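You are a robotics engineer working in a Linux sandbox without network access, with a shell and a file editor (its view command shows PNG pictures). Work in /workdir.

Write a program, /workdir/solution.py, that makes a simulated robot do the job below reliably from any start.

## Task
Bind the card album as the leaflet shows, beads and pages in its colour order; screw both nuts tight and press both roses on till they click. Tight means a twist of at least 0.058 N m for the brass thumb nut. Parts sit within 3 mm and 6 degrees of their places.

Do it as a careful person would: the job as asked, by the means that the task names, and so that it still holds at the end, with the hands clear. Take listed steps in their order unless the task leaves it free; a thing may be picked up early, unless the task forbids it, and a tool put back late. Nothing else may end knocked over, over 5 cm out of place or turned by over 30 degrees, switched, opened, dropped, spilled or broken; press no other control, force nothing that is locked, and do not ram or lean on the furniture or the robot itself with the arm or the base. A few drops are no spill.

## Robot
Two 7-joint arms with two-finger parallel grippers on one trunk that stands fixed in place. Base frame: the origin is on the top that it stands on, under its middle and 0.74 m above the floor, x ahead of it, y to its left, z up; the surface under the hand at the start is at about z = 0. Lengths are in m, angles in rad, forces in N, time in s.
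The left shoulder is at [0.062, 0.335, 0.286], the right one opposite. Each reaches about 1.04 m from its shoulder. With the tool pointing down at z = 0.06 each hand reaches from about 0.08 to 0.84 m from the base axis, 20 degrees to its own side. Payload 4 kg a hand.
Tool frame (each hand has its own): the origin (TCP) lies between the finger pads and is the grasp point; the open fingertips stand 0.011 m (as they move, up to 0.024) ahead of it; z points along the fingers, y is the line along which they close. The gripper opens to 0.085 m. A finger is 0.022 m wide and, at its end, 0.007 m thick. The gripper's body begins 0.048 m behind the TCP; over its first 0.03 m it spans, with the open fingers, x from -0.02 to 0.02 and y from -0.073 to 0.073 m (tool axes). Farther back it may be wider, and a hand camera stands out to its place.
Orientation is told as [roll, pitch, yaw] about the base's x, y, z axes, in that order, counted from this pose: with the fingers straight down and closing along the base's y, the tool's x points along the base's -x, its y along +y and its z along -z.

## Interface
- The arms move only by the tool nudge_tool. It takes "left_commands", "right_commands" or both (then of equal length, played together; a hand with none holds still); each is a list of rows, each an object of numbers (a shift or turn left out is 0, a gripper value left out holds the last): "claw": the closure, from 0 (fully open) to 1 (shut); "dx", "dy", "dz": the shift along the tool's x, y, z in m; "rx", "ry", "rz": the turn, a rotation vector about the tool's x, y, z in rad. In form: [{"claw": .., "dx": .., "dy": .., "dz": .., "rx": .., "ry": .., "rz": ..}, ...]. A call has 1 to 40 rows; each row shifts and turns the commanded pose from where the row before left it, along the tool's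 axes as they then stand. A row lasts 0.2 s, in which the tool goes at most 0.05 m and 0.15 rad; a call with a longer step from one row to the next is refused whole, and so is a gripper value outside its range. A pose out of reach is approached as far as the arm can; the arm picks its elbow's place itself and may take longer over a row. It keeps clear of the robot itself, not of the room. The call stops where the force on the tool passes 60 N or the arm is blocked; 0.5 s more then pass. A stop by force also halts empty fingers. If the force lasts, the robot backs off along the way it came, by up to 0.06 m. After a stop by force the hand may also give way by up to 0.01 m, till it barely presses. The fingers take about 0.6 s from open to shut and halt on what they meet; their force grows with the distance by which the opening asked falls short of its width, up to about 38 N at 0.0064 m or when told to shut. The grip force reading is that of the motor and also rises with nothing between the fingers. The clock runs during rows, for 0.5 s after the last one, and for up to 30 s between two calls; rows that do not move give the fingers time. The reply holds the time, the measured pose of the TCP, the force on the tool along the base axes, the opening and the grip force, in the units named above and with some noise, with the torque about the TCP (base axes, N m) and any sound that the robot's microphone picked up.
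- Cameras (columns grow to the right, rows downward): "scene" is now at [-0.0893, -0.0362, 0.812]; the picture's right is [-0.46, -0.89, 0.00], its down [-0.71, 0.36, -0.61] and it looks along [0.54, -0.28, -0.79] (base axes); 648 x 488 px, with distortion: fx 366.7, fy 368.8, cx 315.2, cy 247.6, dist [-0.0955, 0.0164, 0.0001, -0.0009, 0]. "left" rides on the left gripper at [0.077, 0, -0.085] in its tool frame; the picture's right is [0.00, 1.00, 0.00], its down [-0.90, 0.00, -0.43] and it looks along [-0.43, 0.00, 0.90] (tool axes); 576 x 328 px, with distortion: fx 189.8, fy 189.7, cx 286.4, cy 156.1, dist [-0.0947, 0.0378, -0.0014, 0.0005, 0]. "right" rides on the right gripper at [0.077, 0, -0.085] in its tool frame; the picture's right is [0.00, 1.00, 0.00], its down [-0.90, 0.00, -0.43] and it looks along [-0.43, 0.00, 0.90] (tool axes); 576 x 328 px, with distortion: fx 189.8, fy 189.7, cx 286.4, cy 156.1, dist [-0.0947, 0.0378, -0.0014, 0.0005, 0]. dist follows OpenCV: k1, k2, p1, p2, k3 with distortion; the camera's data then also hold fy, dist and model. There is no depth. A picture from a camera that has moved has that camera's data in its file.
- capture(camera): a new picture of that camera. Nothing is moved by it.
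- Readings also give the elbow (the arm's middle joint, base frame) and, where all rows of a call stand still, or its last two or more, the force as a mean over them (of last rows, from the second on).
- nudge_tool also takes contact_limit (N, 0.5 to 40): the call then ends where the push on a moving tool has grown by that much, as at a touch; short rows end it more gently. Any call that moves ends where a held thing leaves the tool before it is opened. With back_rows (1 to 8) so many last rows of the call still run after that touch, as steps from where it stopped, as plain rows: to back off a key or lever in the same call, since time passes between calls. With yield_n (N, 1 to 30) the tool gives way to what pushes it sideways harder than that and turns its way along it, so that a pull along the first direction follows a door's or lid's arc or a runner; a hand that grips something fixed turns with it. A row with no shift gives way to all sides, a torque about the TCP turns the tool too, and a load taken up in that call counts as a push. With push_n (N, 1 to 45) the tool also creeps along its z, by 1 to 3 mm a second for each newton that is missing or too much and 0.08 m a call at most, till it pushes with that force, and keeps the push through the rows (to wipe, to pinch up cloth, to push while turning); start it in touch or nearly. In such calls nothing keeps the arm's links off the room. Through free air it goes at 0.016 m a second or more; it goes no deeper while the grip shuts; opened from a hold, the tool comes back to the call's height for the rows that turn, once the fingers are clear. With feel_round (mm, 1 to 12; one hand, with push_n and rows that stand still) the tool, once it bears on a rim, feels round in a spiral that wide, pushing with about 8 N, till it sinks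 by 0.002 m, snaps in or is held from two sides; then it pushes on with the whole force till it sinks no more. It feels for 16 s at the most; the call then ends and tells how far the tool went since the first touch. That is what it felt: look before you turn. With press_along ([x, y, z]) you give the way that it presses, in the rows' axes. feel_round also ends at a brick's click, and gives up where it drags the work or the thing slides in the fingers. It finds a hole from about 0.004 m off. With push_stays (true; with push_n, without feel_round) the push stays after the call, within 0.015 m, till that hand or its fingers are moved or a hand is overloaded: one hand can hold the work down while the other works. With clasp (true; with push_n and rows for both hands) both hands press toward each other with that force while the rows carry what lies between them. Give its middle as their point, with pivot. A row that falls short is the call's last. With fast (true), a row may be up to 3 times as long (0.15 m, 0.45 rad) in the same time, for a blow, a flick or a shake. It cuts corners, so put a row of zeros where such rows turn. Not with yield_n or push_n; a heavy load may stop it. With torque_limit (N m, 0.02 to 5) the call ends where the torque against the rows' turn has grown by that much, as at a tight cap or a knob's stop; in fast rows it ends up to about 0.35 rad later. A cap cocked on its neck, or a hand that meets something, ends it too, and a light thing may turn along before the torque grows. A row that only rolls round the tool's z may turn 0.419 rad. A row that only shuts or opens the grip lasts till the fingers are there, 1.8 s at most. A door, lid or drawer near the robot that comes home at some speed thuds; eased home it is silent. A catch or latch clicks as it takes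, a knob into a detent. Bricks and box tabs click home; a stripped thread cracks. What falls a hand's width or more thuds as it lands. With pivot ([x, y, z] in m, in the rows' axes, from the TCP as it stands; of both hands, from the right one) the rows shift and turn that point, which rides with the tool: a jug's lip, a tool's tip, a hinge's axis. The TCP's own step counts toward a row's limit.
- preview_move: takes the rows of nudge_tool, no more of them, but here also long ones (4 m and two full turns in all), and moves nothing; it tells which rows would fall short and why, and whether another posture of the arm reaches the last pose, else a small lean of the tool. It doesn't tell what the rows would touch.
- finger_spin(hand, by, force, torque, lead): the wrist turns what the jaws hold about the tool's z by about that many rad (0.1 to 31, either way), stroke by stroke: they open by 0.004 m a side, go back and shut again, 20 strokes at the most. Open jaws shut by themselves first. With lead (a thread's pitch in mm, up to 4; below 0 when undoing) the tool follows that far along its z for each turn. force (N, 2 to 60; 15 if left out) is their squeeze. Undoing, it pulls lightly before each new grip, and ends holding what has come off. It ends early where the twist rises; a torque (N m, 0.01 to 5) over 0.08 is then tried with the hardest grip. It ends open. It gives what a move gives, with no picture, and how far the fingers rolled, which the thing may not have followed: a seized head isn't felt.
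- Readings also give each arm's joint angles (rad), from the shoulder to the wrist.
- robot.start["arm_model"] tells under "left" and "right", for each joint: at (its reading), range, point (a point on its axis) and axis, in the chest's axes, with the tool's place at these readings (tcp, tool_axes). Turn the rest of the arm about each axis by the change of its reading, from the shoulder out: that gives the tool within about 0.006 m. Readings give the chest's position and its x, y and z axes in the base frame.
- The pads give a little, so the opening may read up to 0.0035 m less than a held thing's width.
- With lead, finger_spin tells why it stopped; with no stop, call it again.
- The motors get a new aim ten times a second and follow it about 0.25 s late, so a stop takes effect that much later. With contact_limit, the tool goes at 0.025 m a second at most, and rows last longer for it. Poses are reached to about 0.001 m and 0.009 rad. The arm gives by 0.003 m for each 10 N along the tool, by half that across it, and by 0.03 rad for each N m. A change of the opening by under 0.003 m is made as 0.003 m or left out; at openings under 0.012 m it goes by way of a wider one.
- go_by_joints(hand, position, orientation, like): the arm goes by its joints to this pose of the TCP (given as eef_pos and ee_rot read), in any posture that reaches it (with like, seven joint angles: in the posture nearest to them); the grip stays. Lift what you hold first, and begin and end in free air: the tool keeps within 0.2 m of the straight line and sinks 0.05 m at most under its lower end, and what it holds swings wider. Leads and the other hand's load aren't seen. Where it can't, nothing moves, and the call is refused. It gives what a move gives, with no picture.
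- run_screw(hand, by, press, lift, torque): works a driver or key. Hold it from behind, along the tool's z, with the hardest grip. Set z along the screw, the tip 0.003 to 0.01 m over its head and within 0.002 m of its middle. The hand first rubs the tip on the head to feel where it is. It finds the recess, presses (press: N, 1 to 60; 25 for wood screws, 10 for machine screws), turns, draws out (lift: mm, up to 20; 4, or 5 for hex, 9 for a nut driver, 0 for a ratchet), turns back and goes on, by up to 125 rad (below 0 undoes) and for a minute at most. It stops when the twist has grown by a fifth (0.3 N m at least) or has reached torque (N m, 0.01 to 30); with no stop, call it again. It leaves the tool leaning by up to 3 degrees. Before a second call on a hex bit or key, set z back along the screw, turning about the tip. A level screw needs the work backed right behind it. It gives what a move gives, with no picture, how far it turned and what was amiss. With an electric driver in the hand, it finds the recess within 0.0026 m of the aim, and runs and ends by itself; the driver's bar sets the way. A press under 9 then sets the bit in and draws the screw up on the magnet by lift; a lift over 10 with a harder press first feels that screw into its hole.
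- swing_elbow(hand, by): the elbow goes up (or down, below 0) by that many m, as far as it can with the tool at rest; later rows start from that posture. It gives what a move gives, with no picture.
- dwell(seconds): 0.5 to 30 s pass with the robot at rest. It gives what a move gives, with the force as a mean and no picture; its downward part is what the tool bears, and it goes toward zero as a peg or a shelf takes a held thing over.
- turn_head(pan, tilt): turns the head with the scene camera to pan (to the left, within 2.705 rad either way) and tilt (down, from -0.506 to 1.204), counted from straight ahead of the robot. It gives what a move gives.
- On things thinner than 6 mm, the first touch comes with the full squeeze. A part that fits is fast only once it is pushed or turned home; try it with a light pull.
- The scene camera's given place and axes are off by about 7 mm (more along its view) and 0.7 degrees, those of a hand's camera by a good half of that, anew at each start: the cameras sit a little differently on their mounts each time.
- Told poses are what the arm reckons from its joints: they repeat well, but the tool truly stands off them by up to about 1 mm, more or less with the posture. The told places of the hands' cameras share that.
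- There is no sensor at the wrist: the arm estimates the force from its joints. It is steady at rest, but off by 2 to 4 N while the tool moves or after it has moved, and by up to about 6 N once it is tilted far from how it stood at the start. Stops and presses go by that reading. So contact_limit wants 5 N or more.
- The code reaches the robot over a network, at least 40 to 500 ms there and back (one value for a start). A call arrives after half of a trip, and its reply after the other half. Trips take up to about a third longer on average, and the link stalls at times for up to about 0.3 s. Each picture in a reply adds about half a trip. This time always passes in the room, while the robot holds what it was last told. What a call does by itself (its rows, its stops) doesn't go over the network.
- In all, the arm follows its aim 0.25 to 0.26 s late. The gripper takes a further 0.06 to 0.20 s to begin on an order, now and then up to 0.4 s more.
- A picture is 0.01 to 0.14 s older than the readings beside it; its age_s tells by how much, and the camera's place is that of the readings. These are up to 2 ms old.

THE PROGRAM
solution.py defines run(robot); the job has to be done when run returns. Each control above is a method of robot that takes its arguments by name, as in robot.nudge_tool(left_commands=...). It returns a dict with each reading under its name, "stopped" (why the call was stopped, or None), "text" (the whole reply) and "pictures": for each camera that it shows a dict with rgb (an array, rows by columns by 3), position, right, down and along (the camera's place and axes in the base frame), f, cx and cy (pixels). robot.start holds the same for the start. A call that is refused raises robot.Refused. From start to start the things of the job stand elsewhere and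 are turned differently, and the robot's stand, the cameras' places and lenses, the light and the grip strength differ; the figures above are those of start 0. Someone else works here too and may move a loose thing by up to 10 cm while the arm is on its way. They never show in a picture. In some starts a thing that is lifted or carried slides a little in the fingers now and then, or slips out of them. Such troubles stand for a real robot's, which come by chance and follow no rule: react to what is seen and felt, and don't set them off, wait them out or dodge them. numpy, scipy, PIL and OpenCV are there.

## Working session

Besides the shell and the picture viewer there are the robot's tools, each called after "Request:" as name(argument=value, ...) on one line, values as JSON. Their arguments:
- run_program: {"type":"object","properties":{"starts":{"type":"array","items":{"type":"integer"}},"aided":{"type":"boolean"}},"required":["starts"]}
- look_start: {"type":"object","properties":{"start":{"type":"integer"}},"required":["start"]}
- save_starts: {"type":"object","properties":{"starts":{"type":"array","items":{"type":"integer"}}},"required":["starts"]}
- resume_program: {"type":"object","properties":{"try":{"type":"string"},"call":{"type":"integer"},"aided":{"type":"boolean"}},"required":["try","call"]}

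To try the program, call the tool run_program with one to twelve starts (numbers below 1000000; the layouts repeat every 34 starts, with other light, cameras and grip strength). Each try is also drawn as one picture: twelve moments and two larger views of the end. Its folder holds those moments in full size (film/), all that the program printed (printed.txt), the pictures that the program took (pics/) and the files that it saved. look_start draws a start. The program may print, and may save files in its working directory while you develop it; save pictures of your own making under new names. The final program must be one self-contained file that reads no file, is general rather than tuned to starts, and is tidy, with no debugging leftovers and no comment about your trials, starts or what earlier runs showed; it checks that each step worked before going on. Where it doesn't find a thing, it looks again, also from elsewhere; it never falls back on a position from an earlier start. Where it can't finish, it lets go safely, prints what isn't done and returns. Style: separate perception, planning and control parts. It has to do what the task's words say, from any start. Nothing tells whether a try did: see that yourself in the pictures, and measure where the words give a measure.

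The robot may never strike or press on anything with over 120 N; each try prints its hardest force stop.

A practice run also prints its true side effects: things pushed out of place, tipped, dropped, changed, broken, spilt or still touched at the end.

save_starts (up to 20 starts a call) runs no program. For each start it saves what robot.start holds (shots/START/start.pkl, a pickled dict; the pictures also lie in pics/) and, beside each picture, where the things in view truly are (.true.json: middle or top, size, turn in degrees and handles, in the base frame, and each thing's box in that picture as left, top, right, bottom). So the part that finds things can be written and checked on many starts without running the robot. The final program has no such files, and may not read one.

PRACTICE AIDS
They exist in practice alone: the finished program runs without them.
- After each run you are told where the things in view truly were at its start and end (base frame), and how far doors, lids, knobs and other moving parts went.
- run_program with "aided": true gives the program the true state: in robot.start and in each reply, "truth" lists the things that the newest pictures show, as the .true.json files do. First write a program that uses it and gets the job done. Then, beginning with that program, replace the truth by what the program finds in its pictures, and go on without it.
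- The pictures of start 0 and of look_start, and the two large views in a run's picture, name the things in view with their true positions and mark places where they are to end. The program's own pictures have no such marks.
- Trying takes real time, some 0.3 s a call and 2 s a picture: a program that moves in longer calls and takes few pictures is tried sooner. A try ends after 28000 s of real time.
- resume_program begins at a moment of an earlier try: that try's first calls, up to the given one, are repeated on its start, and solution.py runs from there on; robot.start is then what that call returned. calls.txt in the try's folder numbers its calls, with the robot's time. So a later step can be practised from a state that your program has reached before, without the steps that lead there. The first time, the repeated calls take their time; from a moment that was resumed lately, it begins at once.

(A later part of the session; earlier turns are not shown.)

```bash
cd /workdir; cat src/c_view.py src/d_boards.py
```

```text
# ======================================================================================
# Perception: pictures and edge fits
# ======================================================================================

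EDGE_CONTRAST = 10.0  # grey levels a pixel from which an edge counts in full
SHADES = {"mat": (-0.34, -0.22), "wood": (0.18, -0.30), "paper": (0.05, -0.17), "cover": (0.55, 0.09),
          "green page": (-0.20, -0.28), "blue page": (-0.19, 0.19), "yellow page": (0.17, -0.76),
          "purple page": (0.31, 0.33)}


def chroma(rgb):
    """Red and blue against green, which shadows hardly change."""
    logs = np.log(rgb + 6)
    return logs[..., ::2] - logs[..., 1:2]


def colour_gains(views):
    """The factors that take the colour cast out of pictures that show much of the green mat."""
    shades = np.vstack([chroma(view.rgb[(view.clear > 0) & (view.rgb[..., 1] > 35)][::7]) for view in views])
    red, blue = SHADES["mat"] - np.median(shades[(shades[:, 0] < -0.05) & (shades[:, 1] < 0.15)], 0)
    return np.exp([red, 0.0, blue]).astype(np.float32)


class View:
    """A picture of the hand camera, with the hand as it stood."""

    def __init__(self, picture, tool, opening, mount, gains):
        self.rgb = picture["rgb"].astype(np.float32) * gains
        self.focal = np.array([picture["f"], picture.get("fy", picture["f"])])
        self.middle = np.array([picture["cx"], picture["cy"]])
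        self.distortion = np.array(picture.get("dist", np.zeros(5)), float)
        axes = np.column_stack([picture[name] for name in ("right", "down", "along")])
        self.told = Pose(np.array(picture["position"]), axes)
        self.remount(mount)
        self.tool = tool
        smooth = cv2.GaussianBlur(self.rgb, (0, 0), 0.6)
        du, dv = (cv2.Sobel(smooth, cv2.CV_32F, *order, scale=0.125) for order in ((1, 0), (0, 1)))
        self.structure = np.dstack([(du * du).sum(2), (du * dv).sum(2), (dv * dv).sum(2)])
        self.clear = np.ones(self.rgb.shape[:2], np.uint8)
        self.hide([tool(lattice(*np.linspace(low - 0.001, high + 0.001, 4).T)) for low, high in finger_boxes(opening)])

    def remount(self, mount):
        """Corrects the told place of the camera by a shift and turn in its own axes."""
        self.camera = self.told @ Pose(mount[:3], turn(mount[3:]))

    def hide(self, bodies):
        """Leaves out of account the pixels that show these convex bodies, each a set of points."""
        for points in bodies:
            pixels = np.clip(self.project(points), -3000, 3000)
            cv2.fillConvexPoly(self.clear, cv2.convexHull(np.round(pixels).astype(np.int32)), 0)

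    def project(self, points):
        local = (points - self.camera.p.astype(points.dtype)) @ self.camera.R.astype(points.dtype)
        x, y = np.moveaxis(local[..., :2] / np.maximum(local[..., 2:], 1e-3), -1, 0)
        k1, k2, p1, p2, k3 = self.distortion.tolist()
        r2 = np.minimum(x * x + y * y, 4.0)
        scale = 1 + r2 * (k1 + r2 * (k2 + r2 * k3)) + 2 * np.clip(p1 * y + p2 * x, -0.05, 0.05)
        return np.stack([x * scale + p2 * r2, y * scale + p1 * r2], -1) * self.focal + self.middle

    def sample(self, image, pixels):
        flat = pixels.reshape(-1, pixels.shape[-2], 2).astype(np.float32)
        values = cv2.remap(image, flat, None, cv2.INTER_LINEAR)
        return values.reshape(pixels.shape[:-1] + image.shape[2:])

    def sees(self, points):
        return self.sample(self.clear, self.project(points)) > 0

    def colours(self, points):
        return self.sample(self.rgb, self.project(points))

    def outline(self, shape, pose):
        """The edges of a shape that are in view: its own points, their pixels and normals."""
        points, tangents = shape.edges(pose.inverse()(self.camera.p))
        pixels = self.project(pose(points))
        along = unit(self.project(pose(points + 1e-4 * tangents)) - pixels + 1e-9)
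        seen = self.sample(self.clear, pixels) > 0
        return points[seen], pixels[seen], along[seen] @ [[0, -1], [1, 0]], seen.mean()

    def edge_support(self, pixels, normals):
        """From 0 to 1, how plainly the picture has an edge across each normal."""
        uu, uv, vv = np.moveaxis(self.sample(self.structure, pixels), -1, 0)
        a, b = np.moveaxis(normals, -1, 0)
        across = np.maximum(uu * a * a + 2 * uv * a * b + vv * b * b, 0)
        strength = np.sqrt(across)
        return strength / np.hypot(strength, EDGE_CONTRAST) * (across / (uu + vv + 1e-3)) ** 2

    def nearest_edges(self, pixels, normals, reach):
        """The offset of the best edge along each normal, and a weight for it."""
        steps = np.arange(-reach - 1, reach + 1.01, 0.5)
        profile = self.sample(self.rgb, pixels[:, None] + steps[:, None] * normals[:, None])
        slope = np.linalg.norm(profile[:, 2:] - profile[:, :-2], axis=2)
        before, here, after = slope[:, :-2], slope[:, 1:-1], slope[:, 2:]
        steps = steps[2:-2]
        peaks = here * (here >= before) * (here > after)
        best = (np.sqrt(peaks) * np.exp(-0.5 * (steps / reach) ** 2)).argmax(1)
        before, here, after, peak = (a[np.arange(len(best)), best] for a in (before, here, after, peaks))
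        refinement = 0.25 * (before - after) / np.minimum(before - 2 * here + after, -1e-3)
        return steps[best] + np.clip(refinement, -0.25, 0.25), peak / np.hypot(peak, 2 * EDGE_CONTRAST)


class EdgeMatch:
    """The edges of a shape at a pose, each paired with the nearest one in a picture."""

    def __init__(self, view, shape, pose, reach):
        self.view, self.tolerance = view, 0.4 * reach
        self.points, pixels, self.normals, _ = view.outline(shape, pose)
        offsets, self.weights = view.nearest_edges(pixels, self.normals, reach) if len(pixels) else ([], [])
        self.targets = pixels + np.reshape(offsets, (-1, 1)) * self.normals

    def misfit(self, pose):
        """The distances between the pairs, and weights that fade for stray edges."""
        error = ((self.view.project(pose(self.points)) - self.targets) * self.normals).sum(1) / self.tolerance
        return np.array([error, self.weights / (1 + error**2) ** 2])


def solve(residuals, spread, start):
    """Gauss-Newton steps from start, for unknowns expected within their spread of zero."""
    x, nudges = start.copy(), 1e-3 * np.diag(spread)
    for _ in range(4):
        error, weight = residuals(x)
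        slopes = np.array([residuals(x + nudge)[0] - error for nudge in nudges]) * 1e3
        step = np.linalg.solve((slopes * weight) @ slopes.T + np.eye(len(x)),
                               (slopes * weight) @ error + x / spread)
        x -= step * spread
    return x


def slack(shift, rise, tilt, spin):
    return np.array([shift, shift, rise, tilt, tilt, spin]) + 1e-6


def fit_pose(views, shape, guess, spread, reaches=(4, 2, 1.5)):
    """The pose near the guess at which the shape's edges lie on those of the pictures."""
    step = np.zeros(6)
    for reach in reaches:
        matches = [EdgeMatch(view, shape, guess.adjusted(step), reach) for view in views]
        step = solve(lambda x: np.hstack([match.misfit(guess.adjusted(x)) for match in matches]), spread, step)
    return guess.adjusted(step)


def support(views, shape, pose):
    """From 0 to 1, how well the pictures bear out the shape at this pose."""
    outlines = [(view, *view.outline(shape, pose)[1:3]) for view in views]
    values = [view.edge_support(pixels, normals) for view, pixels, normals in outlines if len(pixels)]
    return np.concatenate(values).mean() if values else 0.0


# ======================================================================================
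# Perception: boards, and the camera's place on the hand
# ======================================================================================

WORK_AREA = np.array([[0.08, -0.46], [1.04, 0.08]])


@dataclass(eq=False)
class Thing:
    kind: str
    pose: Pose
    score: float = 1.0

    @property
    def shape(self):
        return SHAPES[self.kind]

    @property
    def handle(self):
        """The round piece that the fingers take, and its pose."""
        if isinstance(self.shape, Round):
            return self.shape, self.pose
        return KNOB, self.pose @ Pose(BUTTON + self.shape.height * Z)

    @property
    def middle(self):
        return self.pose(Z * self.shape.height / 2)

    def bodies(self, margin):
        """Convex bodies that together enclose it, each a set of points."""
        if isinstance(self.shape, Round):
            return [self.pose(prism(np.zeros(3), self.shape.radius + margin, self.shape.height))]
        (x, y), top = BOARD_HALF + margin, self.shape.height
        bodies = [lattice([-x, x], [-y, y], [0, top]), prism(BUTTON, BUTTON_RADIUS + margin, top + BUTTON_HEIGHT)]
        if self.kind == "back cover":
            bodies += [prism(post, POST_RADIUS + margin, POST_TOP) for post in POSTS]
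        if self.kind == "front cover":
            bodies += [prism(stud, STUD_RADIUS + margin, top + STUD_HEIGHT) for stud in STUDS]
        return [self.pose(body) for body in bodies]


class GroundMap:
    """A picture laid out flat on a level plane; rows run along x, columns along y."""

    def __init__(self, view, height, cell, steepest=1.0):
        camera = view.camera.p
        radius = (camera[2] - height) * np.tan(steepest)
        low, high = np.clip([camera[:2] - radius, camera[:2] + radius], *WORK_AREA)
        xs, ys = (np.arange(a, max(b, a + 2 * cell), cell) for a, b in zip(low, high))
        self.eye, self.cell = camera, cell
        self.points = lattice(xs, ys, [height]).reshape(len(xs), len(ys), 3).astype(np.float32)
        pixels = view.project(self.points)
        self.rgb = view.sample(view.rgb, pixels)
        self.seen = (view.sample(view.clear, pixels) > 0) & (
            np.linalg.norm(self.points[..., :2] - camera[:2], axis=-1) < radius)

    def behind(self, bodies):
        """The mask of the cells in which these convex bodies, each a set of points, would show."""
        mask = np.zeros(self.seen.shape, np.uint8)
        origin = self.points[0, 0]
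        for points in bodies:
            rays = points - self.eye
            flat = self.eye + rays * (origin[2] - self.eye[2]) / np.minimum(rays[:, 2:], -0.01)
            cells = np.round((flat - origin)[:, [1, 0]] / self.cell).astype(np.int32)
            cv2.fillConvexPoly(mask, cv2.convexHull(cells), 1)
        return mask > 0


def peaks(score, least, apart):
    """The indices of the local maxima over a least score, the best first."""
    found = np.argwhere((score >= cv2.dilate(score, np.ones((apart, apart)))) & (score > least))
    return [tuple(index) for index in found[np.argsort(-score[tuple(found.T)])]]


def square_candidates(view, height, cell=0.002):
    """Level poses, up to quarter turns, at which edges form a square of a board's size."""
    ground = GroundMap(view, height, cell, steepest=1.15)
    dx, dy = (cv2.Sobel(ground.rgb, cv2.CV_32F, *order, scale=0.125) for order in ((0, 1), (1, 0)))
    seen = cv2.erode(ground.seen.astype(np.uint8), np.ones((3, 3)), borderValue=0) > 0
    energy = (dx * dx + dy * dy).sum(2) + 1e-3
    half, size = BOARD_HALF.mean() / cell, int(np.linalg.norm(BOARD_HALF) / cell) + 2
    yaws = np.radians(np.arange(0, 90, 3))
    scores = np.zeros((len(yaws),) + seen.shape, np.float32)
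    for score, yaw in zip(scores, yaws):
        for angle in (yaw, yaw + np.pi / 2):
            c, s = np.cos(angle), np.sin(angle)
            across = ((c * dx + s * dy) ** 2).sum(2)
            edge = np.sqrt(across / (across + EDGE_CONTRAST**2)) * (across / energy) ** 4
            edge = np.where(seen, cv2.dilate(edge.astype(np.float32), np.ones((2, 2))) - 0.3, 0)
            sides = lattice([-half, half], np.linspace(-half, half, 80)) @ [[c, s], [-s, c]]
            kernel = np.zeros((2 * size + 1,) * 2, np.float32)
            np.add.at(kernel, tuple(np.round(sides + size).astype(int).T), 0.5 / len(sides))
            score += cv2.filter2D(edge.astype(np.float32), -1, kernel, borderType=cv2.BORDER_CONSTANT)
    return [Pose.level(*ground.points[index], yaws[scores[:, index[0], index[1]].argmax()])
            for index in peaks(scores.max(0), 0.15, 15)[:8]]


def best_shift(view, shape, pose, shifts):
    """Of the given shifts of a pose, the one that the picture bears out best, with its score."""
    points, _, normals, share = view.outline(shape, pose)
    if share < 0.4:
        return 0.0, pose
    scores = view.edge_support(view.project(pose(points) + shifts[:, None]), normals).mean(1)
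    return scores.max(), pose.shifted(shifts[scores.argmax()])


def boards_by_margin(view, pose):
    """Which boards have a margin of the colour seen at this pose."""
    points = pose(lattice(np.linspace(-0.058, -0.036, 4), np.linspace(-0.054, 0.054, 16), [PAGE.height]))
    seen = view.sees(points)
    if seen.sum() < 8:
        return []
    shade = chroma(np.median(view.colours(points)[seen], 0))
    name = min(SHADES, key=lambda name: np.linalg.norm(shade - SHADES[name]))
    return [kind for kind in SHAPES if kind.endswith(name) and np.linalg.norm(shade - SHADES[name]) < 0.25]


def find_boards(view, ground=MAT_TOP):
    """The pages and covers in a picture that lie about level at this height."""
    shifts = lattice(*[np.linspace(-0.009, 0.009, 13)] * 2, [0.0])
    boards = []
    for square in square_candidates(view, ground + PAGE.height):
        guesses = []
        for quarter in range(4):
            pose = square.at_height(ground) @ Pose.level(0, 0, 0, quarter * np.pi / 2)
            for kind in boards_by_margin(view, pose):
                guesses.append((*best_shift(view, SHAPES[kind], pose, shifts), kind))
        guesses.sort(key=lambda guess: -guess[0])
        for score, pose, kind in guesses[:3]:
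            if score > max(0.3, 0.7 * guesses[0][0]):
                pose = fit_pose([view], SHAPES[kind], pose, slack(0.005, 0.003, 0.03, 0.05), (3, 2))
                boards.append(Thing(kind, pose, support([view], SHAPES[kind], pose)))
    return distinct([board for board in boards if board.score > 0.62], 0.07)


def distinct(things, apart):
    """Of things that stand at one place, only the best."""
    kept = []
    for thing in sorted(things, key=lambda thing: -thing.score):
        if all(np.linalg.norm((thing.middle - other.middle)[:2]) > apart for other in kept):
            kept.append(thing)
    return kept


def calibrate_mount(sightings):
    """The camera's error of place that makes all sightings (view, board) of each board agree."""
    boards = distinct([board for _, board in sightings], 0.02)
    owners = [int(np.argmin([np.linalg.norm(board.pose.p - other.pose.p) for other in boards]))
              for _, board in sightings]
    spread = np.r_[0.004, 0.004, 0.007, [0.007] * 3, np.tile(slack(0.01, 0.0003, 0.003, 0.03), len(boards))]
    for index, board in enumerate(boards):
        if board.kind.endswith("page"):
            spread[6 * index + 8:6 * index + 11] = 0.001, 0.03, 0.03

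    def poses(x):
        for view, _ in sightings:
            view.remount(x[:6])
        level = [Pose.level(*board.pose.p[:2], MAT_TOP, board.pose.yaw) for board in boards]
        placed = [pose.adjusted(step) for pose, step in zip(level, x[6:].reshape(-1, 6))]
        return [placed[owner] for owner in owners]

    matches = [EdgeMatch(view, board.shape, board.pose, 1.5) for view, board in sightings]
    x = np.zeros(len(spread))
    for tolerance in (20.0, 3.0, 0.8):
        for match in matches:
            match.tolerance = tolerance
        x = solve(lambda x: np.hstack([match.misfit(pose) for match, pose in zip(matches, poses(x))]), spread, x)
    return x[:6]
```

```bash
cd /workdir; cat src/e_parts.py src/f_scene.py
```

```text
# ======================================================================================
# Perception: mat, leaflet and small parts
# ======================================================================================

SHEET_LEAN, SHEET_HALF_WIDTH, SHEET_LENGTH = 0.52, 0.215, 0.33
PANEL_COLUMNS, PANEL_ROWS = np.linspace(-0.207, 0.207, 6), np.linspace(0.277, 0.007, 4)
DARK_GRAIN = np.array([0.025, -0.025])  # from the wood's usual shade to the middle of its range
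PRINTED_HUES = {"yellow page": 48, "green page": 110, "blue page": 210, "purple page": 275}


def disc(radius):
    return cv2.getStructuringElement(cv2.MORPH_ELLIPSE, (2 * radius + 1,) * 2)


@dataclass(frozen=True)
class Table:
    """The mat, the table's right edge, and the colours of both."""

    mat: Pose
    mat_half: np.ndarray
    right_edge: float
    shades: tuple

    def off_mat(self, points):
        return outside_rectangle(self.mat.inverse()(points), self.mat_half)

    def ground(self, points):
        return np.where(self.off_mat(points) < 0, MAT_TOP, 0.0)

    def strangeness(self, rgb):
        """How far colours are from those of the mat and the bare top."""
        shade = chroma(rgb)
        return np.minimum(*(np.linalg.norm(shade - known, axis=-1) for known in self.shades))


def find_table(views, boards):
    grounds = [GroundMap(view, MAT_TOP, 0.0015, steepest=0.9) for view in views]
    bodies = [body for board in boards for body in board.bodies(0.004)]
    points, shades = [], []
    for ground in grounds:
        shade = chroma(ground.rgb)
        green = (shade[..., 0] < -0.1) & (shade[..., 1] < 0) & ground.seen & ~ground.behind(bodies)
        green = cv2.morphologyEx(green.astype(np.uint8), cv2.MORPH_OPEN, np.ones((9, 9))) > 0
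        points.append(ground.points[green])
        shades.append(shade[green])
    if sum(map(len, points)) < 10000:
        return None
    centre, size, degrees = cv2.minAreaRect(np.vstack(points)[:, :2].copy())
    quarters = int(np.round(degrees / 90))
    mat, half = Pose.level(*centre, 0.0, np.radians(degrees - 90 * quarters)), np.roll(size, quarters) / 2

    def colours_along(points):
        return np.median(np.vstack([view.colours(points)[view.sees(points)] for view in views]), 0)

    xs = np.linspace(-0.3, 0.3, 80)
    wood = chroma(colours_along(mat(lattice(xs, [-half[1] - 0.008, half[1] + 0.008], [0.0]))))
    ys = centre[1] - half[1] - np.arange(0.008, 0.07, 0.002)
    profile = np.array([colours_along(lattice(centre[0] + xs, [y], [0.0])).sum() for y in ys])
    edge = ys[1:-1][np.argmax(profile[:-2] - profile[2:])]
    return Table(mat, half, edge, (np.median(np.vstack(shades), 0), wood + DARK_GRAIN))


def on_sheet(across, up):
    """Points of the leaflet's sheet, in a level frame at the middle of its lower edge."""
    return lattice(across, up) @ [[1, 0, 0], [0, np.sin(SHEET_LEAN), np.cos(SHEET_LEAN)]]


def find_leaflet(view, table):
    """The pose at which the lines between the leaflet's panels fall on dark lines of the picture."""
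    grey = view.rgb.mean(2)
    darkness = 1 - grey / (cv2.morphologyEx(grey, cv2.MORPH_CLOSE, np.ones((5, 5))) + 1)
    lines = np.minimum(darkness / 0.08, 1) * view.clear
    grid = np.vstack([on_sheet(PANEL_COLUMNS, np.linspace(0.015, 0.27, 18)),
                      on_sheet(np.linspace(-0.2, 0.2, 28), PANEL_ROWS)])
    beside = np.vstack([on_sheet(PANEL_COLUMNS[[0, -1]] + [-0.004, 0.004], np.linspace(0.015, 0.27, 18)),
                        on_sheet(np.linspace(-0.2, 0.2, 28), PANEL_ROWS[1:] + 0.005)])
    best, score = table.mat.shifted(Y * (table.mat_half[1] + 0.04)), 0.0
    for along, across, spin, step in ((0.2, 0.05, 0.12, 0.003), (0.004, 0.004, 0.02, 0.001)):
        shifts = lattice(np.arange(-along, along, step), np.arange(-across, across, step), [0.0])
        centre, score = best, -1.0
        for yaw in np.arange(-spin, spin, 5 * step):
            pose = centre @ Pose.level(0, 0, 0, yaw)
            on, off = (view.sample(lines, view.project(np.float32(pose(points) + shifts[:, None])))
                       .mean(1) for points in (grid, beside))
            if (on - off).max() > score:
                best, score = pose.shifted(shifts[(on - off).argmax()]), (on - off).max()
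    return best, score


def read_leaflet(view, leaflet):
    """The beads and pages of panels 2 to 10, from the lowest up, or None if they are unclear."""

    def patch(number, across, down):
        row, column = divmod(number - 1, 5)
        return view.colours(leaflet(on_sheet(PANEL_COLUMNS[column] + np.linspace(*across, 30),
                                             PANEL_ROWS[row] - np.linspace(*down, 30))))

    order = []
    for number in range(2, 11):
        paper = np.median(patch(number, (0.025, 0.045), (0.005, 0.018)), 0)
        if number % 2 == 0:
            redness = np.median(chroma(200 * patch(number, (0.065, 0.076), (0.005, 0.015)) / paper)[:, 0])
            order.append("pink bead" if redness > 0.35 else "white bead" if abs(redness) < 0.2 else None)
        else:
            colours = 200 * patch(number, (0.008, 0.03), (0.028, 0.052)) / paper
            hue, saturation, _ = cv2.cvtColor(np.float32([colours]), cv2.COLOR_RGB2HSV)[0].T
            hue = np.radians(hue[saturation >= np.percentile(saturation, 75)])
            order.append(max(PRINTED_HUES, key=lambda name: np.cos(hue - np.radians(PRINTED_HUES[name])).sum()))
    return order if None not in order and sorted(order[1::2]) == sorted(PRINTED_HUES) else None


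def name_part(colours, radius, area):
    """What a patch of these colours and this size is; glare may have bleached most of it."""
    red, blue = chroma(colours).T
    if np.percentile(blue, 35) < -0.38:
        return "nut"
    if np.percentile(red + blue, 97) > 0.06 and radius < 0.014:
        return "pink bead"
    return "rose" if radius > 0.0127 or area > 0.00062 else "white bead"


def name_bead(view, pose):
    """A bead's name by the colour of its flank, which glare leaves alone."""
    normals = ring(1.0) @ pose.R.T
    normals = normals[np.argsort(-normals @ (view.camera.p - pose.p))[:6]]
    points = np.vstack([pose(Z * share * BEAD.height) + BEAD.radius * normals for share in (0.4, 0.55, 0.7)])
    note("flank", np.median(chroma(view.colours(points)), 0))
    return "pink bead" if np.median(chroma(view.colours(points)).sum(1)) > 0.12 else "white bead"


def find_parts(view, table, covered, cell=0.001, reach=24):
    """The beads, nuts and roses in a picture, each taken to lie flat; none are sought behind covered."""
    ground = GroundMap(view, 0.012, cell, steepest=0.95)
    bare = ground.seen & ~ground.behind(covered)
    strange = (table.strangeness(ground.rgb) > 0.15) & bare & (ground.rgb.max(2) > 25)
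    solid = cv2.morphologyEx(binary_fill_holes(strange).astype(np.uint8), cv2.MORPH_OPEN, disc(3))
    depth = cv2.GaussianBlur(cv2.distanceTransform(solid, cv2.DIST_L2, 5), (0, 0), 1) * cell
    patches = cv2.connectedComponents(solid)[1]
    parts = []
    for index in peaks(depth, 0.0035, 15):
        window = tuple(slice(max(0, i - reach), i + reach + 1) for i in index)
        points, colours = ground.points[window], ground.rgb[window]
        radius = depth[index] + cell
        beyond = np.linalg.norm(points - ground.points[index], axis=2) - radius
        patch = (beyond < 0.005) & (patches[window] == patches[index])
        area, own = patch.sum() * cell**2, colours[patch & strange[window]]
        whole = ground.seen[window][beyond < 0.002].all() and 0 < min(index)
        if area < 0.00011 or radius > 0.018 or not whole or nearest(parts, ground.points[index], 0.014):
            continue
        around = chroma(colours[(np.abs(beyond - 0.007) < 0.002) & ground.seen[window]])
        if np.mean(np.linalg.norm(around - np.median(chroma(own), 0), axis=1) < 0.07) < 0.25:
            centre = points[patch].mean(0)
            parts.append(Thing(name_part(own, radius, area), Pose.level(*centre[:2], table.ground(centre)),
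                               1 / np.linalg.norm(centre - ground.eye)))
    return parts


def resting_pose(shape, axis, seen_at, eye, table):
    """The pose of a round part that rests with this axis, its middle on the eye's ray through seen_at."""
    sine = np.linalg.norm(axis[:2])
    ground = MAT_TOP if table.off_mat(seen_at) < (-0.004 if sine else 0.004) else 0.0
    height = ground + shape.radius * sine + shape.height / 2 * abs(axis[2])
    middle = eye + (seen_at - eye) * (height - eye[2]) / (seen_at[2] - eye[2])
    return Pose(middle - axis * shape.height / 2, turn_onto(Z, axis))


def resting_axes(place, table):
    """The axes other than upright that a round part may have there: on its rim, or leaning on the mat."""
    ways = ring(1.0, count=12) @ table.mat.R.T
    axes = list(ways)
    if -0.004 < table.off_mat(place) < 0.016:
        outward = max(ways[::3], key=lambda way: table.off_mat(place + 0.005 * way))
        axes += [np.sin(tilt) * outward + np.cos(tilt) * Z for tilt in np.radians([15, 25, 35, 45, 55, 70])]
    return axes


def fit_part(view, part, table):
    """A round part with its tilt, from a close picture; a white bead and a rose are told apart anew."""
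    shifts = lattice(*[np.linspace(-0.0045, 0.0045, 9)] * 2, [0.0])
    fits = []
    for kind in ("white bead", "rose") if part.kind in ("white bead", "rose") else (part.kind,):
        shape = SHAPES[kind]
        upright, *tipped = [
            best_shift(view, shape, resting_pose(shape, axis, part.middle, view.camera.p, table), shifts)
            for axis in [Z] + resting_axes(part.middle, table)]
        for _, pose in [upright] + sorted(tipped, key=lambda guess: -guess[0])[:3]:
            tilt = 0.1 * (pose is not upright[1])
            pose = fit_pose([view], shape, pose, slack(0.003, 0.0003, tilt, 0), (2.5, 1.5))
            fits.append(Thing(kind, pose, support([view], shape, pose)))
    return max(fits, key=lambda fit: fit.score + (0.08 if fit.pose.tilt < 0.01 else 0.0))


# ======================================================================================
# Perception: what is known of the scene
# ======================================================================================


@dataclass
class Album:
    """The back cover, and what has been put on it with poses in its frame."""

    pose: Pose
    fitted: list = field(default_factory=list)

    def things(self):
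        return [Thing("back cover", self.pose)] + [Thing(thing.kind, self.pose @ thing.pose) for thing in self.fitted]

    def top(self):
        """The uppermost board, in the album's frame."""
        boards = [thing for thing in self.fitted if isinstance(thing.shape, Board)]
        return boards[-1] if boards else Thing("back cover", Pose(np.zeros(3)))

    def level(self):
        return self.top().pose.p[2] + self.top().shape.height

    def posts(self):
        return Pins(POSTS, POST_RADIUS, POST_TIP_RADIUS, POST_TOP, min(0.03, POST_TOP - self.level() - 0.003))

    def seat(self, kind, index):
        """Where the first or second thing of a kind goes next, in the album's frame."""
        if isinstance(SHAPES[kind], Board):
            return Pose(Z * (self.level() + BEAD.height))
        return Pose((STUDS if kind == "rose" else POSTS)[index] + Z * self.level())

    def locate(self, view):
        """Finds the album anew by its uppermost board and its posts; returns that board, or None."""
        top = self.top()
        expected = self.pose @ top.pose
        pose = fit_pose([view], top.shape, expected, slack(0.003, 0.001, 0.02, 0.03))
        if support([view], top.shape, pose) < 0.6:
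            pose = next((board.pose for board in find_boards(view, expected.p[2]) if board.kind == top.kind), None)
            if pose is None:
                return None
        if np.linalg.norm((pose(POSTS) - expected(POSTS))[:, :2], axis=1).max() > 0.0015:
            self.pose = Pose.level(*pose.p[:2], MAT_TOP, pose.yaw)
        self.refine(view)
        return Thing(top.kind, pose)

    def refine(self, view):
        """Corrects the pose by the posts; returns how well they were seen."""
        pose = fit_pose([view], self.posts(), self.pose, slack(0.001, 0.0001, 0, 0.01), (3, 2, 1.5))
        score = support([view], self.posts(), pose)
        if score > 0.35:
            self.pose = pose.at_height(MAT_TOP)
        return score


@dataclass
class Scene:
    table: Table
    leaflet: Pose
    album: Album
    loose: list

    def covered(self):
        """Convex bodies behind which no small part can be made out."""
        boards = [thing for thing in self.loose if isinstance(thing.shape, Board)]
        bodies = [body for thing in boards + self.album.things() for body in thing.bodies(0.003)]
        (x, y), width = BOARD_HALF + 0.003, SHEET_HALF_WIDTH + 0.005
        return bodies + [self.album.pose(lattice([-x, x], [-y, y], [0, self.album.level()])),
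                         self.leaflet(lattice([-width, width], [-0.003, 0.3], [0.0])),
                         lattice([0, 1.2], [-1, self.table.right_edge + 0.002], [0.0]),
                         lattice([-0.2, 0.115], [-1, 1], [0.0])]

    def notice(self, view):
        """Brings the loose things that this picture shows up to date."""
        self.notice_boards(view)
        covered = self.covered()
        found = find_parts(view, self.table, covered)
        for thing in [thing for thing in self.loose if isinstance(thing.shape, Round)]:
            twin = nearest(found, thing.middle, 0.012)
            if twin and {twin.kind, thing.kind} == {"pink bead", "white bead"}:
                twin.kind = thing.kind = "pink bead"
            if twin and twin.score < 0.9 * thing.score:
                found.remove(twin)
            elif twin or in_plain_sight(view, thing.middle, 0.02, covered):
                self.loose.remove(thing)
        self.loose += found

    def notice_boards(self, view, search=False):
        for board in [thing for thing in self.loose if isinstance(thing.shape, Board)]:
            if view.outline(board.shape, board.pose)[3] > 0.55 and steepness(view, board.middle) < 0.9:
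                pose = fit_pose([view], board.shape, board.pose, slack(0.002, 0.0005, 0.005, 0.02), (3, 2))
                if support([view], board.shape, pose) < 0.55:
                    self.loose.remove(board)
                    search = True
        for board in find_boards(view) if search else []:
            if np.linalg.norm((board.pose.p - self.album.pose.p)[:2]) > 0.06 and board.kind != "back cover" and (
                    board.kind not in [thing.kind for thing in self.album.fitted]):
                self.loose = [thing for thing in self.loose if thing.kind != board.kind] + [board]


def nearest(things, place, within=np.inf):
    distances = [np.linalg.norm((thing.middle - place)[:2]) for thing in things]
    return things[int(np.argmin(distances))] if things and min(distances) < within else None


def steepness(view, point):
    """The angle from the vertical at which the camera sees a point."""
    return np.arccos(unit(view.camera.p - point)[2])


def in_plain_sight(view, point, radius, covered):
    ground = GroundMap(view, point[2], 0.004, steepest=0.85)
    around = np.linalg.norm(ground.points - point, axis=2)
    bare = ~ground.behind(covered)
    return around.min() < 0.004 and ground.seen[around < radius].all() and bare[around < 0.004].all()
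```

```bash
cd /workdir; cat src/g_kinematics.py src/h_planner.py; cat dev.py ed.py; ls runs
```

```text
# ======================================================================================
# Planning: the arm's joints
# ======================================================================================

SWIVEL = 0.7  # how far the elbow stands outward from straight up
ROW_SHIFT, ROW_TURN = 0.045, 0.14


class Kinematics:
    def __init__(self, start, side):
        model = start["arm_model"][side]
        chest = Pose(np.array(start["chest position"]), np.array(start["chest axes"]).T)
        self.zero, self.limits = np.array(model["at"]), np.array(model["range"])
        self.points, self.axes = chest(model["point"]), unit(np.array(model["axis"]) @ chest.R.T)
        self.tool = chest @ Pose(np.array(model["tcp"]), np.array(model["tool_axes"]).T)
        self.shoulder = self.points[1]
        self.wrist_in_tool = self.tool.inverse()(self.points[5]) * Z

    def forward(self, joints):
        """The tool's pose, and each joint's place and axis."""
        R, p, places, axes = np.eye(3), np.zeros(3), [], []
        for point, axis, angle in zip(self.points, self.axes, joints - self.zero):
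            places.append(R @ point + p)
            axes.append(R @ axis)
            R = R @ turn(axis * angle)
            p = places[-1] - R @ point
        return Pose(p, R) @ self.tool, np.array(places), np.array(axes)

    @staticmethod
    def swivel(places):
        line = unit(places[5] - places[1])
        up, elbow = unit(Z - line[2] * line), places[3] - places[1]
        return np.arctan2(elbow @ np.cross(line, up), elbow @ up)

    def inverse(self, goal, joints, swivel=None):
        """The nearest joint angles that reach the goal, or None."""
        for _ in range(30):
            pose, places, axes = self.forward(joints)
            error = np.r_[goal.p - pose.p, 0.3 * cv2.Rodrigues(goal.R @ pose.R.T)[0][:, 0]]
            slopes = np.hstack([np.cross(axes, pose.p - places), 0.3 * axes]).T
            if swivel is not None:
                now = self.swivel(places)
                nudged = [self.swivel(self.forward(joints + nudge)[1]) for nudge in 1e-4 * np.eye(7)]
                slopes = np.vstack([slopes, 0.1 * (np.array(nudged) - now) / 1e-4])
                error = np.r_[error, 0.1 * (swivel - now)]
            if np.abs(error).max() < 5e-4:
                return joints
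            step = slopes.T @ np.linalg.solve(slopes @ slopes.T + 1e-4 * np.eye(len(error)), error)
            joints = joints + step * min(1.0, 0.4 / np.abs(step).max())
        return None

    def follow(self, poses, joints):
        """The joint angles after these poses, or None where one is out of reach or near a stop."""
        spare = np.minimum(0.1, np.abs(self.limits - joints[:, None]).min(1) - 0.03)
        for pose in poses:
            joints = self.inverse(pose, joints)
            if joints is None or np.any(np.abs(joints - self.limits.mean(1)) > np.ptp(self.limits, axis=1) / 2 - spare):
                return None
        return joints

    def reaches(self, places, axes):
        """Whether the wrist is at an easy distance with the TCP at these places and lifted from them."""
        wrist = places + axes @ self.wrist_in_tool - self.shoulder
        lifted = wrist + (TRAVEL_HEIGHT - places[..., 2:]) * Z
        near, far = np.sort([np.linalg.norm(wrist, axis=-1), np.linalg.norm(lifted, axis=-1)], axis=0)
        return (near > 0.27) & (far < 0.715) & (np.linalg.norm(wrist[..., :2], axis=-1) > 0.25)


def lean_and_yaw(axes):
    """Tool axes as a lean, given as a rotation vector, followed by a turn about the vertical."""
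    lean = turn_onto(-Z, axes[:, 2])
    yaw = Pose(np.zeros(3), lean.T @ axes @ TOOL_DOWN).yaw
    return rotation_vector(lean) @ turn(Z * yaw), yaw


def line(start, goal, extra_turns=0, step=ROW_SHIFT):
    """Poses a row apart, straight from start to goal; the yaw takes the short way plus whole turns."""
    (lean, yaw), (goal_lean, goal_yaw) = lean_and_yaw(start.R), lean_and_yaw(goal.R)
    spin = wrap(goal_yaw - yaw) + 2 * np.pi * extra_turns
    rows = max(np.linalg.norm(goal.p - start.p) / step, (abs(spin) + np.linalg.norm(goal_lean - lean)) / ROW_TURN)
    return [Pose(start.p + share * (goal.p - start.p),
                 turn(Z * (yaw + share * spin)) @ turn(lean + share * (goal_lean - lean)) @ TOOL_DOWN)
            for share in np.linspace(0, 1, int(np.ceil(rows - 1e-6)) + 1)[1:]]


# ======================================================================================
# Planning: clearance, routes, grasps and places to set things down
# ======================================================================================

TRAVEL_HEIGHT = 0.13  # of the TCP; a held thing then clears the posts
YAWS = np.radians(np.arange(0, 360, 10))
LEANS = np.radians([0, 10, -10, 20, -20, 30, -30, 40, 50, 58])


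class Relief:
    """The height of whatever stands on the table, in cells of a millimetre."""

    CORNER, CELLS = np.array([0.0, -0.56]), np.array([1150, 900])

    def __init__(self, scene, bodies):
        self.heights = np.zeros(self.CELLS, np.float32)
        (x, y), width = scene.table.mat_half + 0.001, SHEET_HALF_WIDTH + 0.01
        fixed = [scene.table.mat(corners_of(-x, x, -y, y, MAT_TOP))]
        for height in np.arange(0.008, SHEET_LENGTH * np.cos(SHEET_LEAN) + 0.008, 0.008):
            front = (height - 0.008) * np.tan(SHEET_LEAN) - 0.002
            fixed.append(scene.leaflet(corners_of(-width, width, front, 0.3, height)))
        for body in sorted(fixed + bodies, key=lambda body: body[:, 2].max()):
            outline = cv2.convexHull(np.ascontiguousarray(self.cells(body)[:, ::-1]))
            cv2.fillConvexPoly(self.heights, outline, float(body[:, 2].max()))

    def cells(self, points):
        return ((points[..., :2] - self.CORNER) * 1000 + 0.5).astype(np.int32)

    def clearance(self, points):
        """How far a set of points, along the last axis but one, could sink."""
        i, j = np.moveaxis(np.clip(self.cells(points), 0, self.CELLS - 1), -1, 0)
        return (points[..., 2] - self.heights[i, j]).min(-1)


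def box_surface(low, high, spacing):
    points = lattice(*[np.linspace(a, b, int((b - a) / spacing) + 2) for a, b in zip(low, high)])
    return points[(np.isclose(points, low) | np.isclose(points, high)).any(1)]


@functools.lru_cache(maxsize=None)
def hand_points(opening, margin=0.002):
    """Points all over the hand, grown sideways by the margin."""
    grow = np.array([margin, margin, 0.0])
    boxes = [*finger_boxes(opening), *WRIST_BOXES]
    spacings = [0.007, 0.012, 0.02, 0.03] * 2 + [0.03, 0.05, 0.07, 0.035]
    return np.vstack([box_surface(low - grow, high + grow, spacing)
                      for (low, high), spacing in zip(boxes, spacings)]).astype(np.float32)


def underside(shape, margin=0.0):
    """Points of a thing's underside."""
    if isinstance(shape, Round):
        return np.vstack([prism(np.zeros(3), shape.radius + margin, shape.height), np.zeros(3)])
    return lattice(*[np.linspace(-half, half, 13) for half in BOARD_HALF + margin], [0.0])


def jaw_opening(shape):
    """The opening with which the fingers come down round a thing."""
    return round(2 * (shape if isinstance(shape, Round) else KNOB).radius + 0.012, 3)


def centred(thing):
    """A thing in the tool frame, once the shutting fingers have squared it up between them."""
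    shape, handle = thing.handle
    middle, axis = handle(Z * shape.shoulder / 2), handle.R[:, 2]
    squared = unit(axis * [1, 0, 1]) if abs(axis[1]) < 0.6 else Y * np.sign(axis[1])
    return Thing(thing.kind, Pose(middle * [1, 0, 1], turn_onto(axis, squared)) @ thing.pose.shifted(-middle))


def landing_cost(thing, tilt):
    """How far from ready a round part is once it is let go with its axis at this angle from upright."""
    if thing.shape is BEAD:
        tilt = min(tilt, np.pi - tilt)
    if tilt < 0.8:
        return tilt**2
    return 1.5 if abs(tilt - np.pi / 2) < 0.13 else 4.0


def best_landing(thing, axis_in_tool, lean):
    """The lean at which to set down a thing that was taken with this lean, and what that leaves to do."""
    if isinstance(thing.shape, Board):
        return min(((landing_cost(thing, np.arccos(min(1.0, (tool_axes(0, end) @ axis_in_tool)[2]))), end)
                    for end in lean + np.linspace(-0.2, 0.2, 21)))[::-1]
    tilts = [np.arccos(np.clip((tool_axes(0, end) @ axis_in_tool)[2], -1, 1)) for end in LEANS]
    return min((landing_cost(thing, tilt) + 0.1 * abs(end), end) for tilt, end in zip(tilts, LEANS))[::-1]


def viewpoint(axes, target, height=TRAVEL_HEIGHT, upward=0.0):
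    """The tool's pose from which the target shows that many rad above the middle of the picture."""
    sight = axes @ turn(Y * (upward - 0.445)) @ Z
    camera_height = height + (axes @ CAMERA_IN_TOOL)[2]
    return Pose(target + sight * (camera_height - target[2]) / sight[2] - axes @ CAMERA_IN_TOOL, axes)


class Planner:
    def __init__(self, kinematics, scene):
        self.kinematics, self.scene = kinematics, scene

    def relief(self, without=()):
        """The relief of the scene, less these things and the buttons of these boards."""
        bodies = []
        for thing in self.scene.loose + self.scene.album.things():
            own = thing.bodies(0.001)
            if thing not in without:
                bodies += own
            elif isinstance(thing.shape, Board):
                bodies += own[:1] + own[2:]
        return Relief(self.scene, bodies)

    def route(self, start, joints, goal, load=np.zeros((0, 3))):
        """Poses that lead up, across and down to the goal with the joints at the end, or None."""
        points = np.vstack([hand_points(0.04), load])
        relief = Relief(self.scene, [])
        high_start, high_goal = (pose.at_height(max(pose.p[2], TRAVEL_HEIGHT)) for pose in (start, goal))
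        least = min(0.012, relief.clearance(np.array([high_start(points), high_goal(points)])).min() - 0.002)
        middle = self.scene.table.mat.p[1]
        aside = [pose.shifted(Y * min(0.0, middle - pose.p[1])) for pose in (high_start, high_goal)]
        hub = np.array([0.5, middle, TRAVEL_HEIGHT])
        spin = wrap(lean_and_yaw(goal.R)[1] - lean_and_yaw(start.R)[1])
        turns = sorted((-1, 0, 1), key=lambda extra: abs(spin + 2 * np.pi * extra))
        for extra in [extra for extra in turns if abs(joints[6] + spin + 2 * np.pi * extra) < 4.6]:
            for leave, arrive in ((high_start, high_goal), aside, (Pose(hub, start.R), Pose(hub, goal.R))):
                across = line(high_start, leave) + line(leave, arrive, extra) + line(arrive, high_goal)
                poses = line(start, high_start) + across + line(high_goal, goal)
                if all(relief.clearance(pose(points)) > least for pose in across):
                    end = self.kinematics.follow(poses, joints)
                    if end is not None:
                        return poses, end
        return None

    def grasps(self, thing, yaws, leans, near_yaw):
        """Poses of the tool that take the thing, the best first, each with its lean."""
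        handle, pose = thing.handle
        relief, opening = self.relief([thing]), jaw_opening(thing.shape)
        core = pose(np.linspace(0.05, 0.95, 8)[:, None] * Z * handle.shoulder)
        middle, tip = core.mean(0), fingertip(2 * handle.radius)
        tight = np.vstack([hand_points(opening), hand_points(round(2 * handle.radius, 3))[:80]])
        loose = hand_points(opening, 0.006)
        found = []
        for yaw, lean in itertools.product(yaws, leans):
            axes = tool_axes(yaw, lean)
            if not self.kinematics.reaches(middle - tip * axes[:, 2], axes):
                continue
            offsets = np.arange(-0.009, 0.0091, 0.003)
            places = middle - tip * axes[:, 2] + offsets[:, None] * tool_axes(yaw)[:, 0]
            room = relief.clearance(places[:, None] + tight @ axes.T) - 0.0025
            sink = np.minimum(room, 0.008)
            places[:, 2] -= sink
            local = (core - places[:, None]) @ axes
            inside = np.minimum(0.011 - np.abs(local[..., 0]), tip - local[..., 2])
            hold = np.clip(inside / 0.004, 0, 1).mean(1)
            cramped = relief.clearance(places[:, None] + loose @ axes.T) < 0
            costs = 2 * (1 - hold) + 0.5 * cramped + 12 * np.abs(offsets)
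            best = np.argmin(costs)
            if hold[best] > 0.2:
                axis = pose.R[:, 2] @ axes
                cost = costs[best] + 0.8 * abs(lean) + 0.6 * abs(axis[1]) + 0.08 * abs(wrap(yaw - near_yaw))
                found.append((cost + best_landing(thing, axis, lean)[1], Pose(places[best], axes), lean))
        return [grasp[1:] for grasp in sorted(found, key=lambda grasp: grasp[0])]

    def parkings(self, thing, in_hand, lean, start, reserved=(), ignoring=()):
        """Poses of the tool that set the thing down on free mat in easy reach, the best first."""
        table, is_board = self.scene.table, isinstance(thing.shape, Board)
        others = [other for other in self.scene.loose if other is not thing and other not in ignoring]
        bodies = [body for other in others + list(reserved) + self.scene.album.things() for body in other.bodies(0.002)]
        relief = Relief(self.scene, bodies)
        spots = table.mat(lattice(*[np.arange(0.025 - half, half - 0.025, 0.012) for half in table.mat_half], [0.0]))
        spots = spots[self.kinematics.reaches(spots * 1.0, TOOL_DOWN)
                      & (np.abs(np.linalg.norm((spots - self.kinematics.shoulder)[:, :2], axis=1) - 0.49) < 0.19)]
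        held = Thing(thing.kind, in_hand)
        handle = held.handle[1](Z * held.handle[0].height / 2)
        footprint = in_hand(underside(thing.shape, 0.003))
        around = ring(0.022, count=16) * (thing.shape.radius / 0.022 + 0.9) if not is_board else np.zeros((1, 3))
        hand = hand_points(jaw_opening(thing.shape))
        found = []
        for yaw in YAWS[::2]:
            axes = tool_axes(yaw, lean)
            lowest = (np.vstack([in_hand(underside(thing.shape)), hand]) @ axes.T)[:, 2].min()
            places = spots - axes @ handle * [1, 1, 0] + Z * (MAT_TOP - lowest)
            places = places[self.kinematics.reaches(places, axes)]
            room = np.vstack([footprint @ axes.T, around + axes @ handle]) * [1, 1, 0] + lowest * Z
            places = places[relief.clearance(places[:, None] + room.astype(np.float32)) > -0.001]
            if is_board:
                places = places[table.off_mat(places + axes @ in_hand.p) < -0.03]
            overhang = np.maximum(table.off_mat(places[:, None] + room[::6]), 0).max(1)
            costs = (np.linalg.norm(places - start.p, axis=1) + 10 * overhang
                     + 0.1 * abs(wrap(yaw - lean_and_yaw(start.R)[1])))
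            found += [(costs[index], Pose(places[index], axes)) for index in np.argsort(costs)[:40]]
        return (pose for _, pose in sorted(found, key=lambda parking: parking[0])
                if relief.clearance(pose(hand)) > -0.001)
import glob,pickle,time,json,sys,os
for _f in sorted(glob.glob('/workdir/src/[a-z]_*.py')): exec(compile(open(_f).read(),_f,'exec'))
np.set_printoptions(precision=4,suppress=True,linewidth=190)
def oldview(l,m=np.zeros(6)):
    p,r=l; return View(p,Pose(np.array(r['right_eef_pos']),Rotation.from_euler('xyz',r['right_ee_rot']).as_matrix()@TOOL_DOWN),r['right_gripper_width'],m,np.ones(3,'f'))
def oldlog(run):
    L=pickle.load(open(f'/workdir/runs/{run}/log.pkl','rb')); return L
def save(p,rgb): cv2.imwrite(p,np.ascontiguousarray(np.clip(rgb,0,255).astype('u1')[...,::-1]))
def tile(ims,n):
    h=max(i.shape[0] for i in ims); w=max(i.shape[1] for i in ims)
    ims=[np.pad(i,((0,h-i.shape[0]),(0,w-i.shape[1]),(0,0))) for i in ims]
    ims+= [np.zeros_like(ims[0])]*(-len(ims)%n)
    return np.vstack([np.hstack(ims[i:i+n]) for i in range(0,len(ims),n)])
def overlay(v,items,k=2,crop=None):
    im=cv2.resize(np.clip(v.rgb,0,255).astype('u1'),None,fx=k,fy=k,interpolation=cv2.INTER_CUBIC)
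    for sh,po in items:
        for u in v.outline(sh,po)[1]: cv2.circle(im,tuple(np.round((u+.5)*k-.5).astype(int).tolist()),max(0,k//4),(0,255,255),-1)
    if crop is not None:
        u,r=crop; u=((u+.5)*k).astype(int)+r*k; im=np.pad(im,((r*k,r*k),(r*k,r*k),(0,0))); u=np.clip(u,r*k,np.array(im.shape[1::-1])-r*k); im=im[u[1]-r*k:u[1]+r*k,u[0]-r*k:u[0]+r*k]
    return im
_s=open('/workdir/footer.py').read(); exec(_s[_s.index('def _enc'):_s.index('_STATES = {}')].replace('_enc','enc').replace('_dec','dec'))
class Run:
    def __init__(s,name):
        s.dir=sorted(glob.glob(f'/workdir/runs/{name}'))[-1]; s.d=pickle.load(open(s.dir+'/dev.pkl','rb')); s.mount=s.d['mount']; s.gains=s.d.get('gains',np.ones(3,'f')); s.log=s.d['log']; s.n=len(s.d['views'])
    def view(s,i,mount=None):
        w=s.d['views'][i]; R=w['told'][1]
        return View(dict(rgb=cv2.imdecode(w['png'],1),f=w['focal'][0],fy=w['focal'][1],cx=w['middle'][0],cy=w['middle'][1],dist=w['dist'],position=w['told'][0],right=R[:,0],down=R[:,1],along=R[:,2]),Pose(*w['tool']),w['opening'],s.mount if mount is None else mount,s.gains)
    def state(s,c=None):
        k=sorted(s.d['states']); k=k[0] if c is None else [x for x in k if x<=c][-1]
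        return {a:dec(b) for a,b in s.d['states'][k].items()}

def dataset():
    D=pickle.load(open('/workdir/data.pkl','rb'))
    for n,d in D.items():
        r=Run(n); r.mount=d['mount']; r.gains=colour_gains([r.view(i) for i in range(7)]); yield n,d,r
def sub(f,a,b,n=1):
    f=f if '/' in f or f.endswith('.py') else __import__('glob').glob(f'/workdir/src/{f}_*.py')[0]
    s=open(f).read(); assert a in s,(f,a); open(f,'w').write(s.replace(a,b,n))
def between(f,a,b,new):
    f=f if '/' in f or f.endswith('.py') else __import__('glob').glob(f'/workdir/src/{f}_*.py')[0]
    s=open(f).read(); i=s.index(a); j=s.index(b,i+1) if b else len(s); open(f,'w').write(s[:i]+new+s[j:])
002_start1
004_start0
005_start1
005_start12
006_start16
006_start2
006_start25
006_start31
006_start33
006_start7
007_start0
007_start31
008_start105
008_start106
008_start107
008_start108
008_start110
008_start111
008_start112
008_start113
008_start115
008_start116
008_start117
008_start119
009_start0
010_start0
011_start0
011_start117
012_start117
013_start117
```

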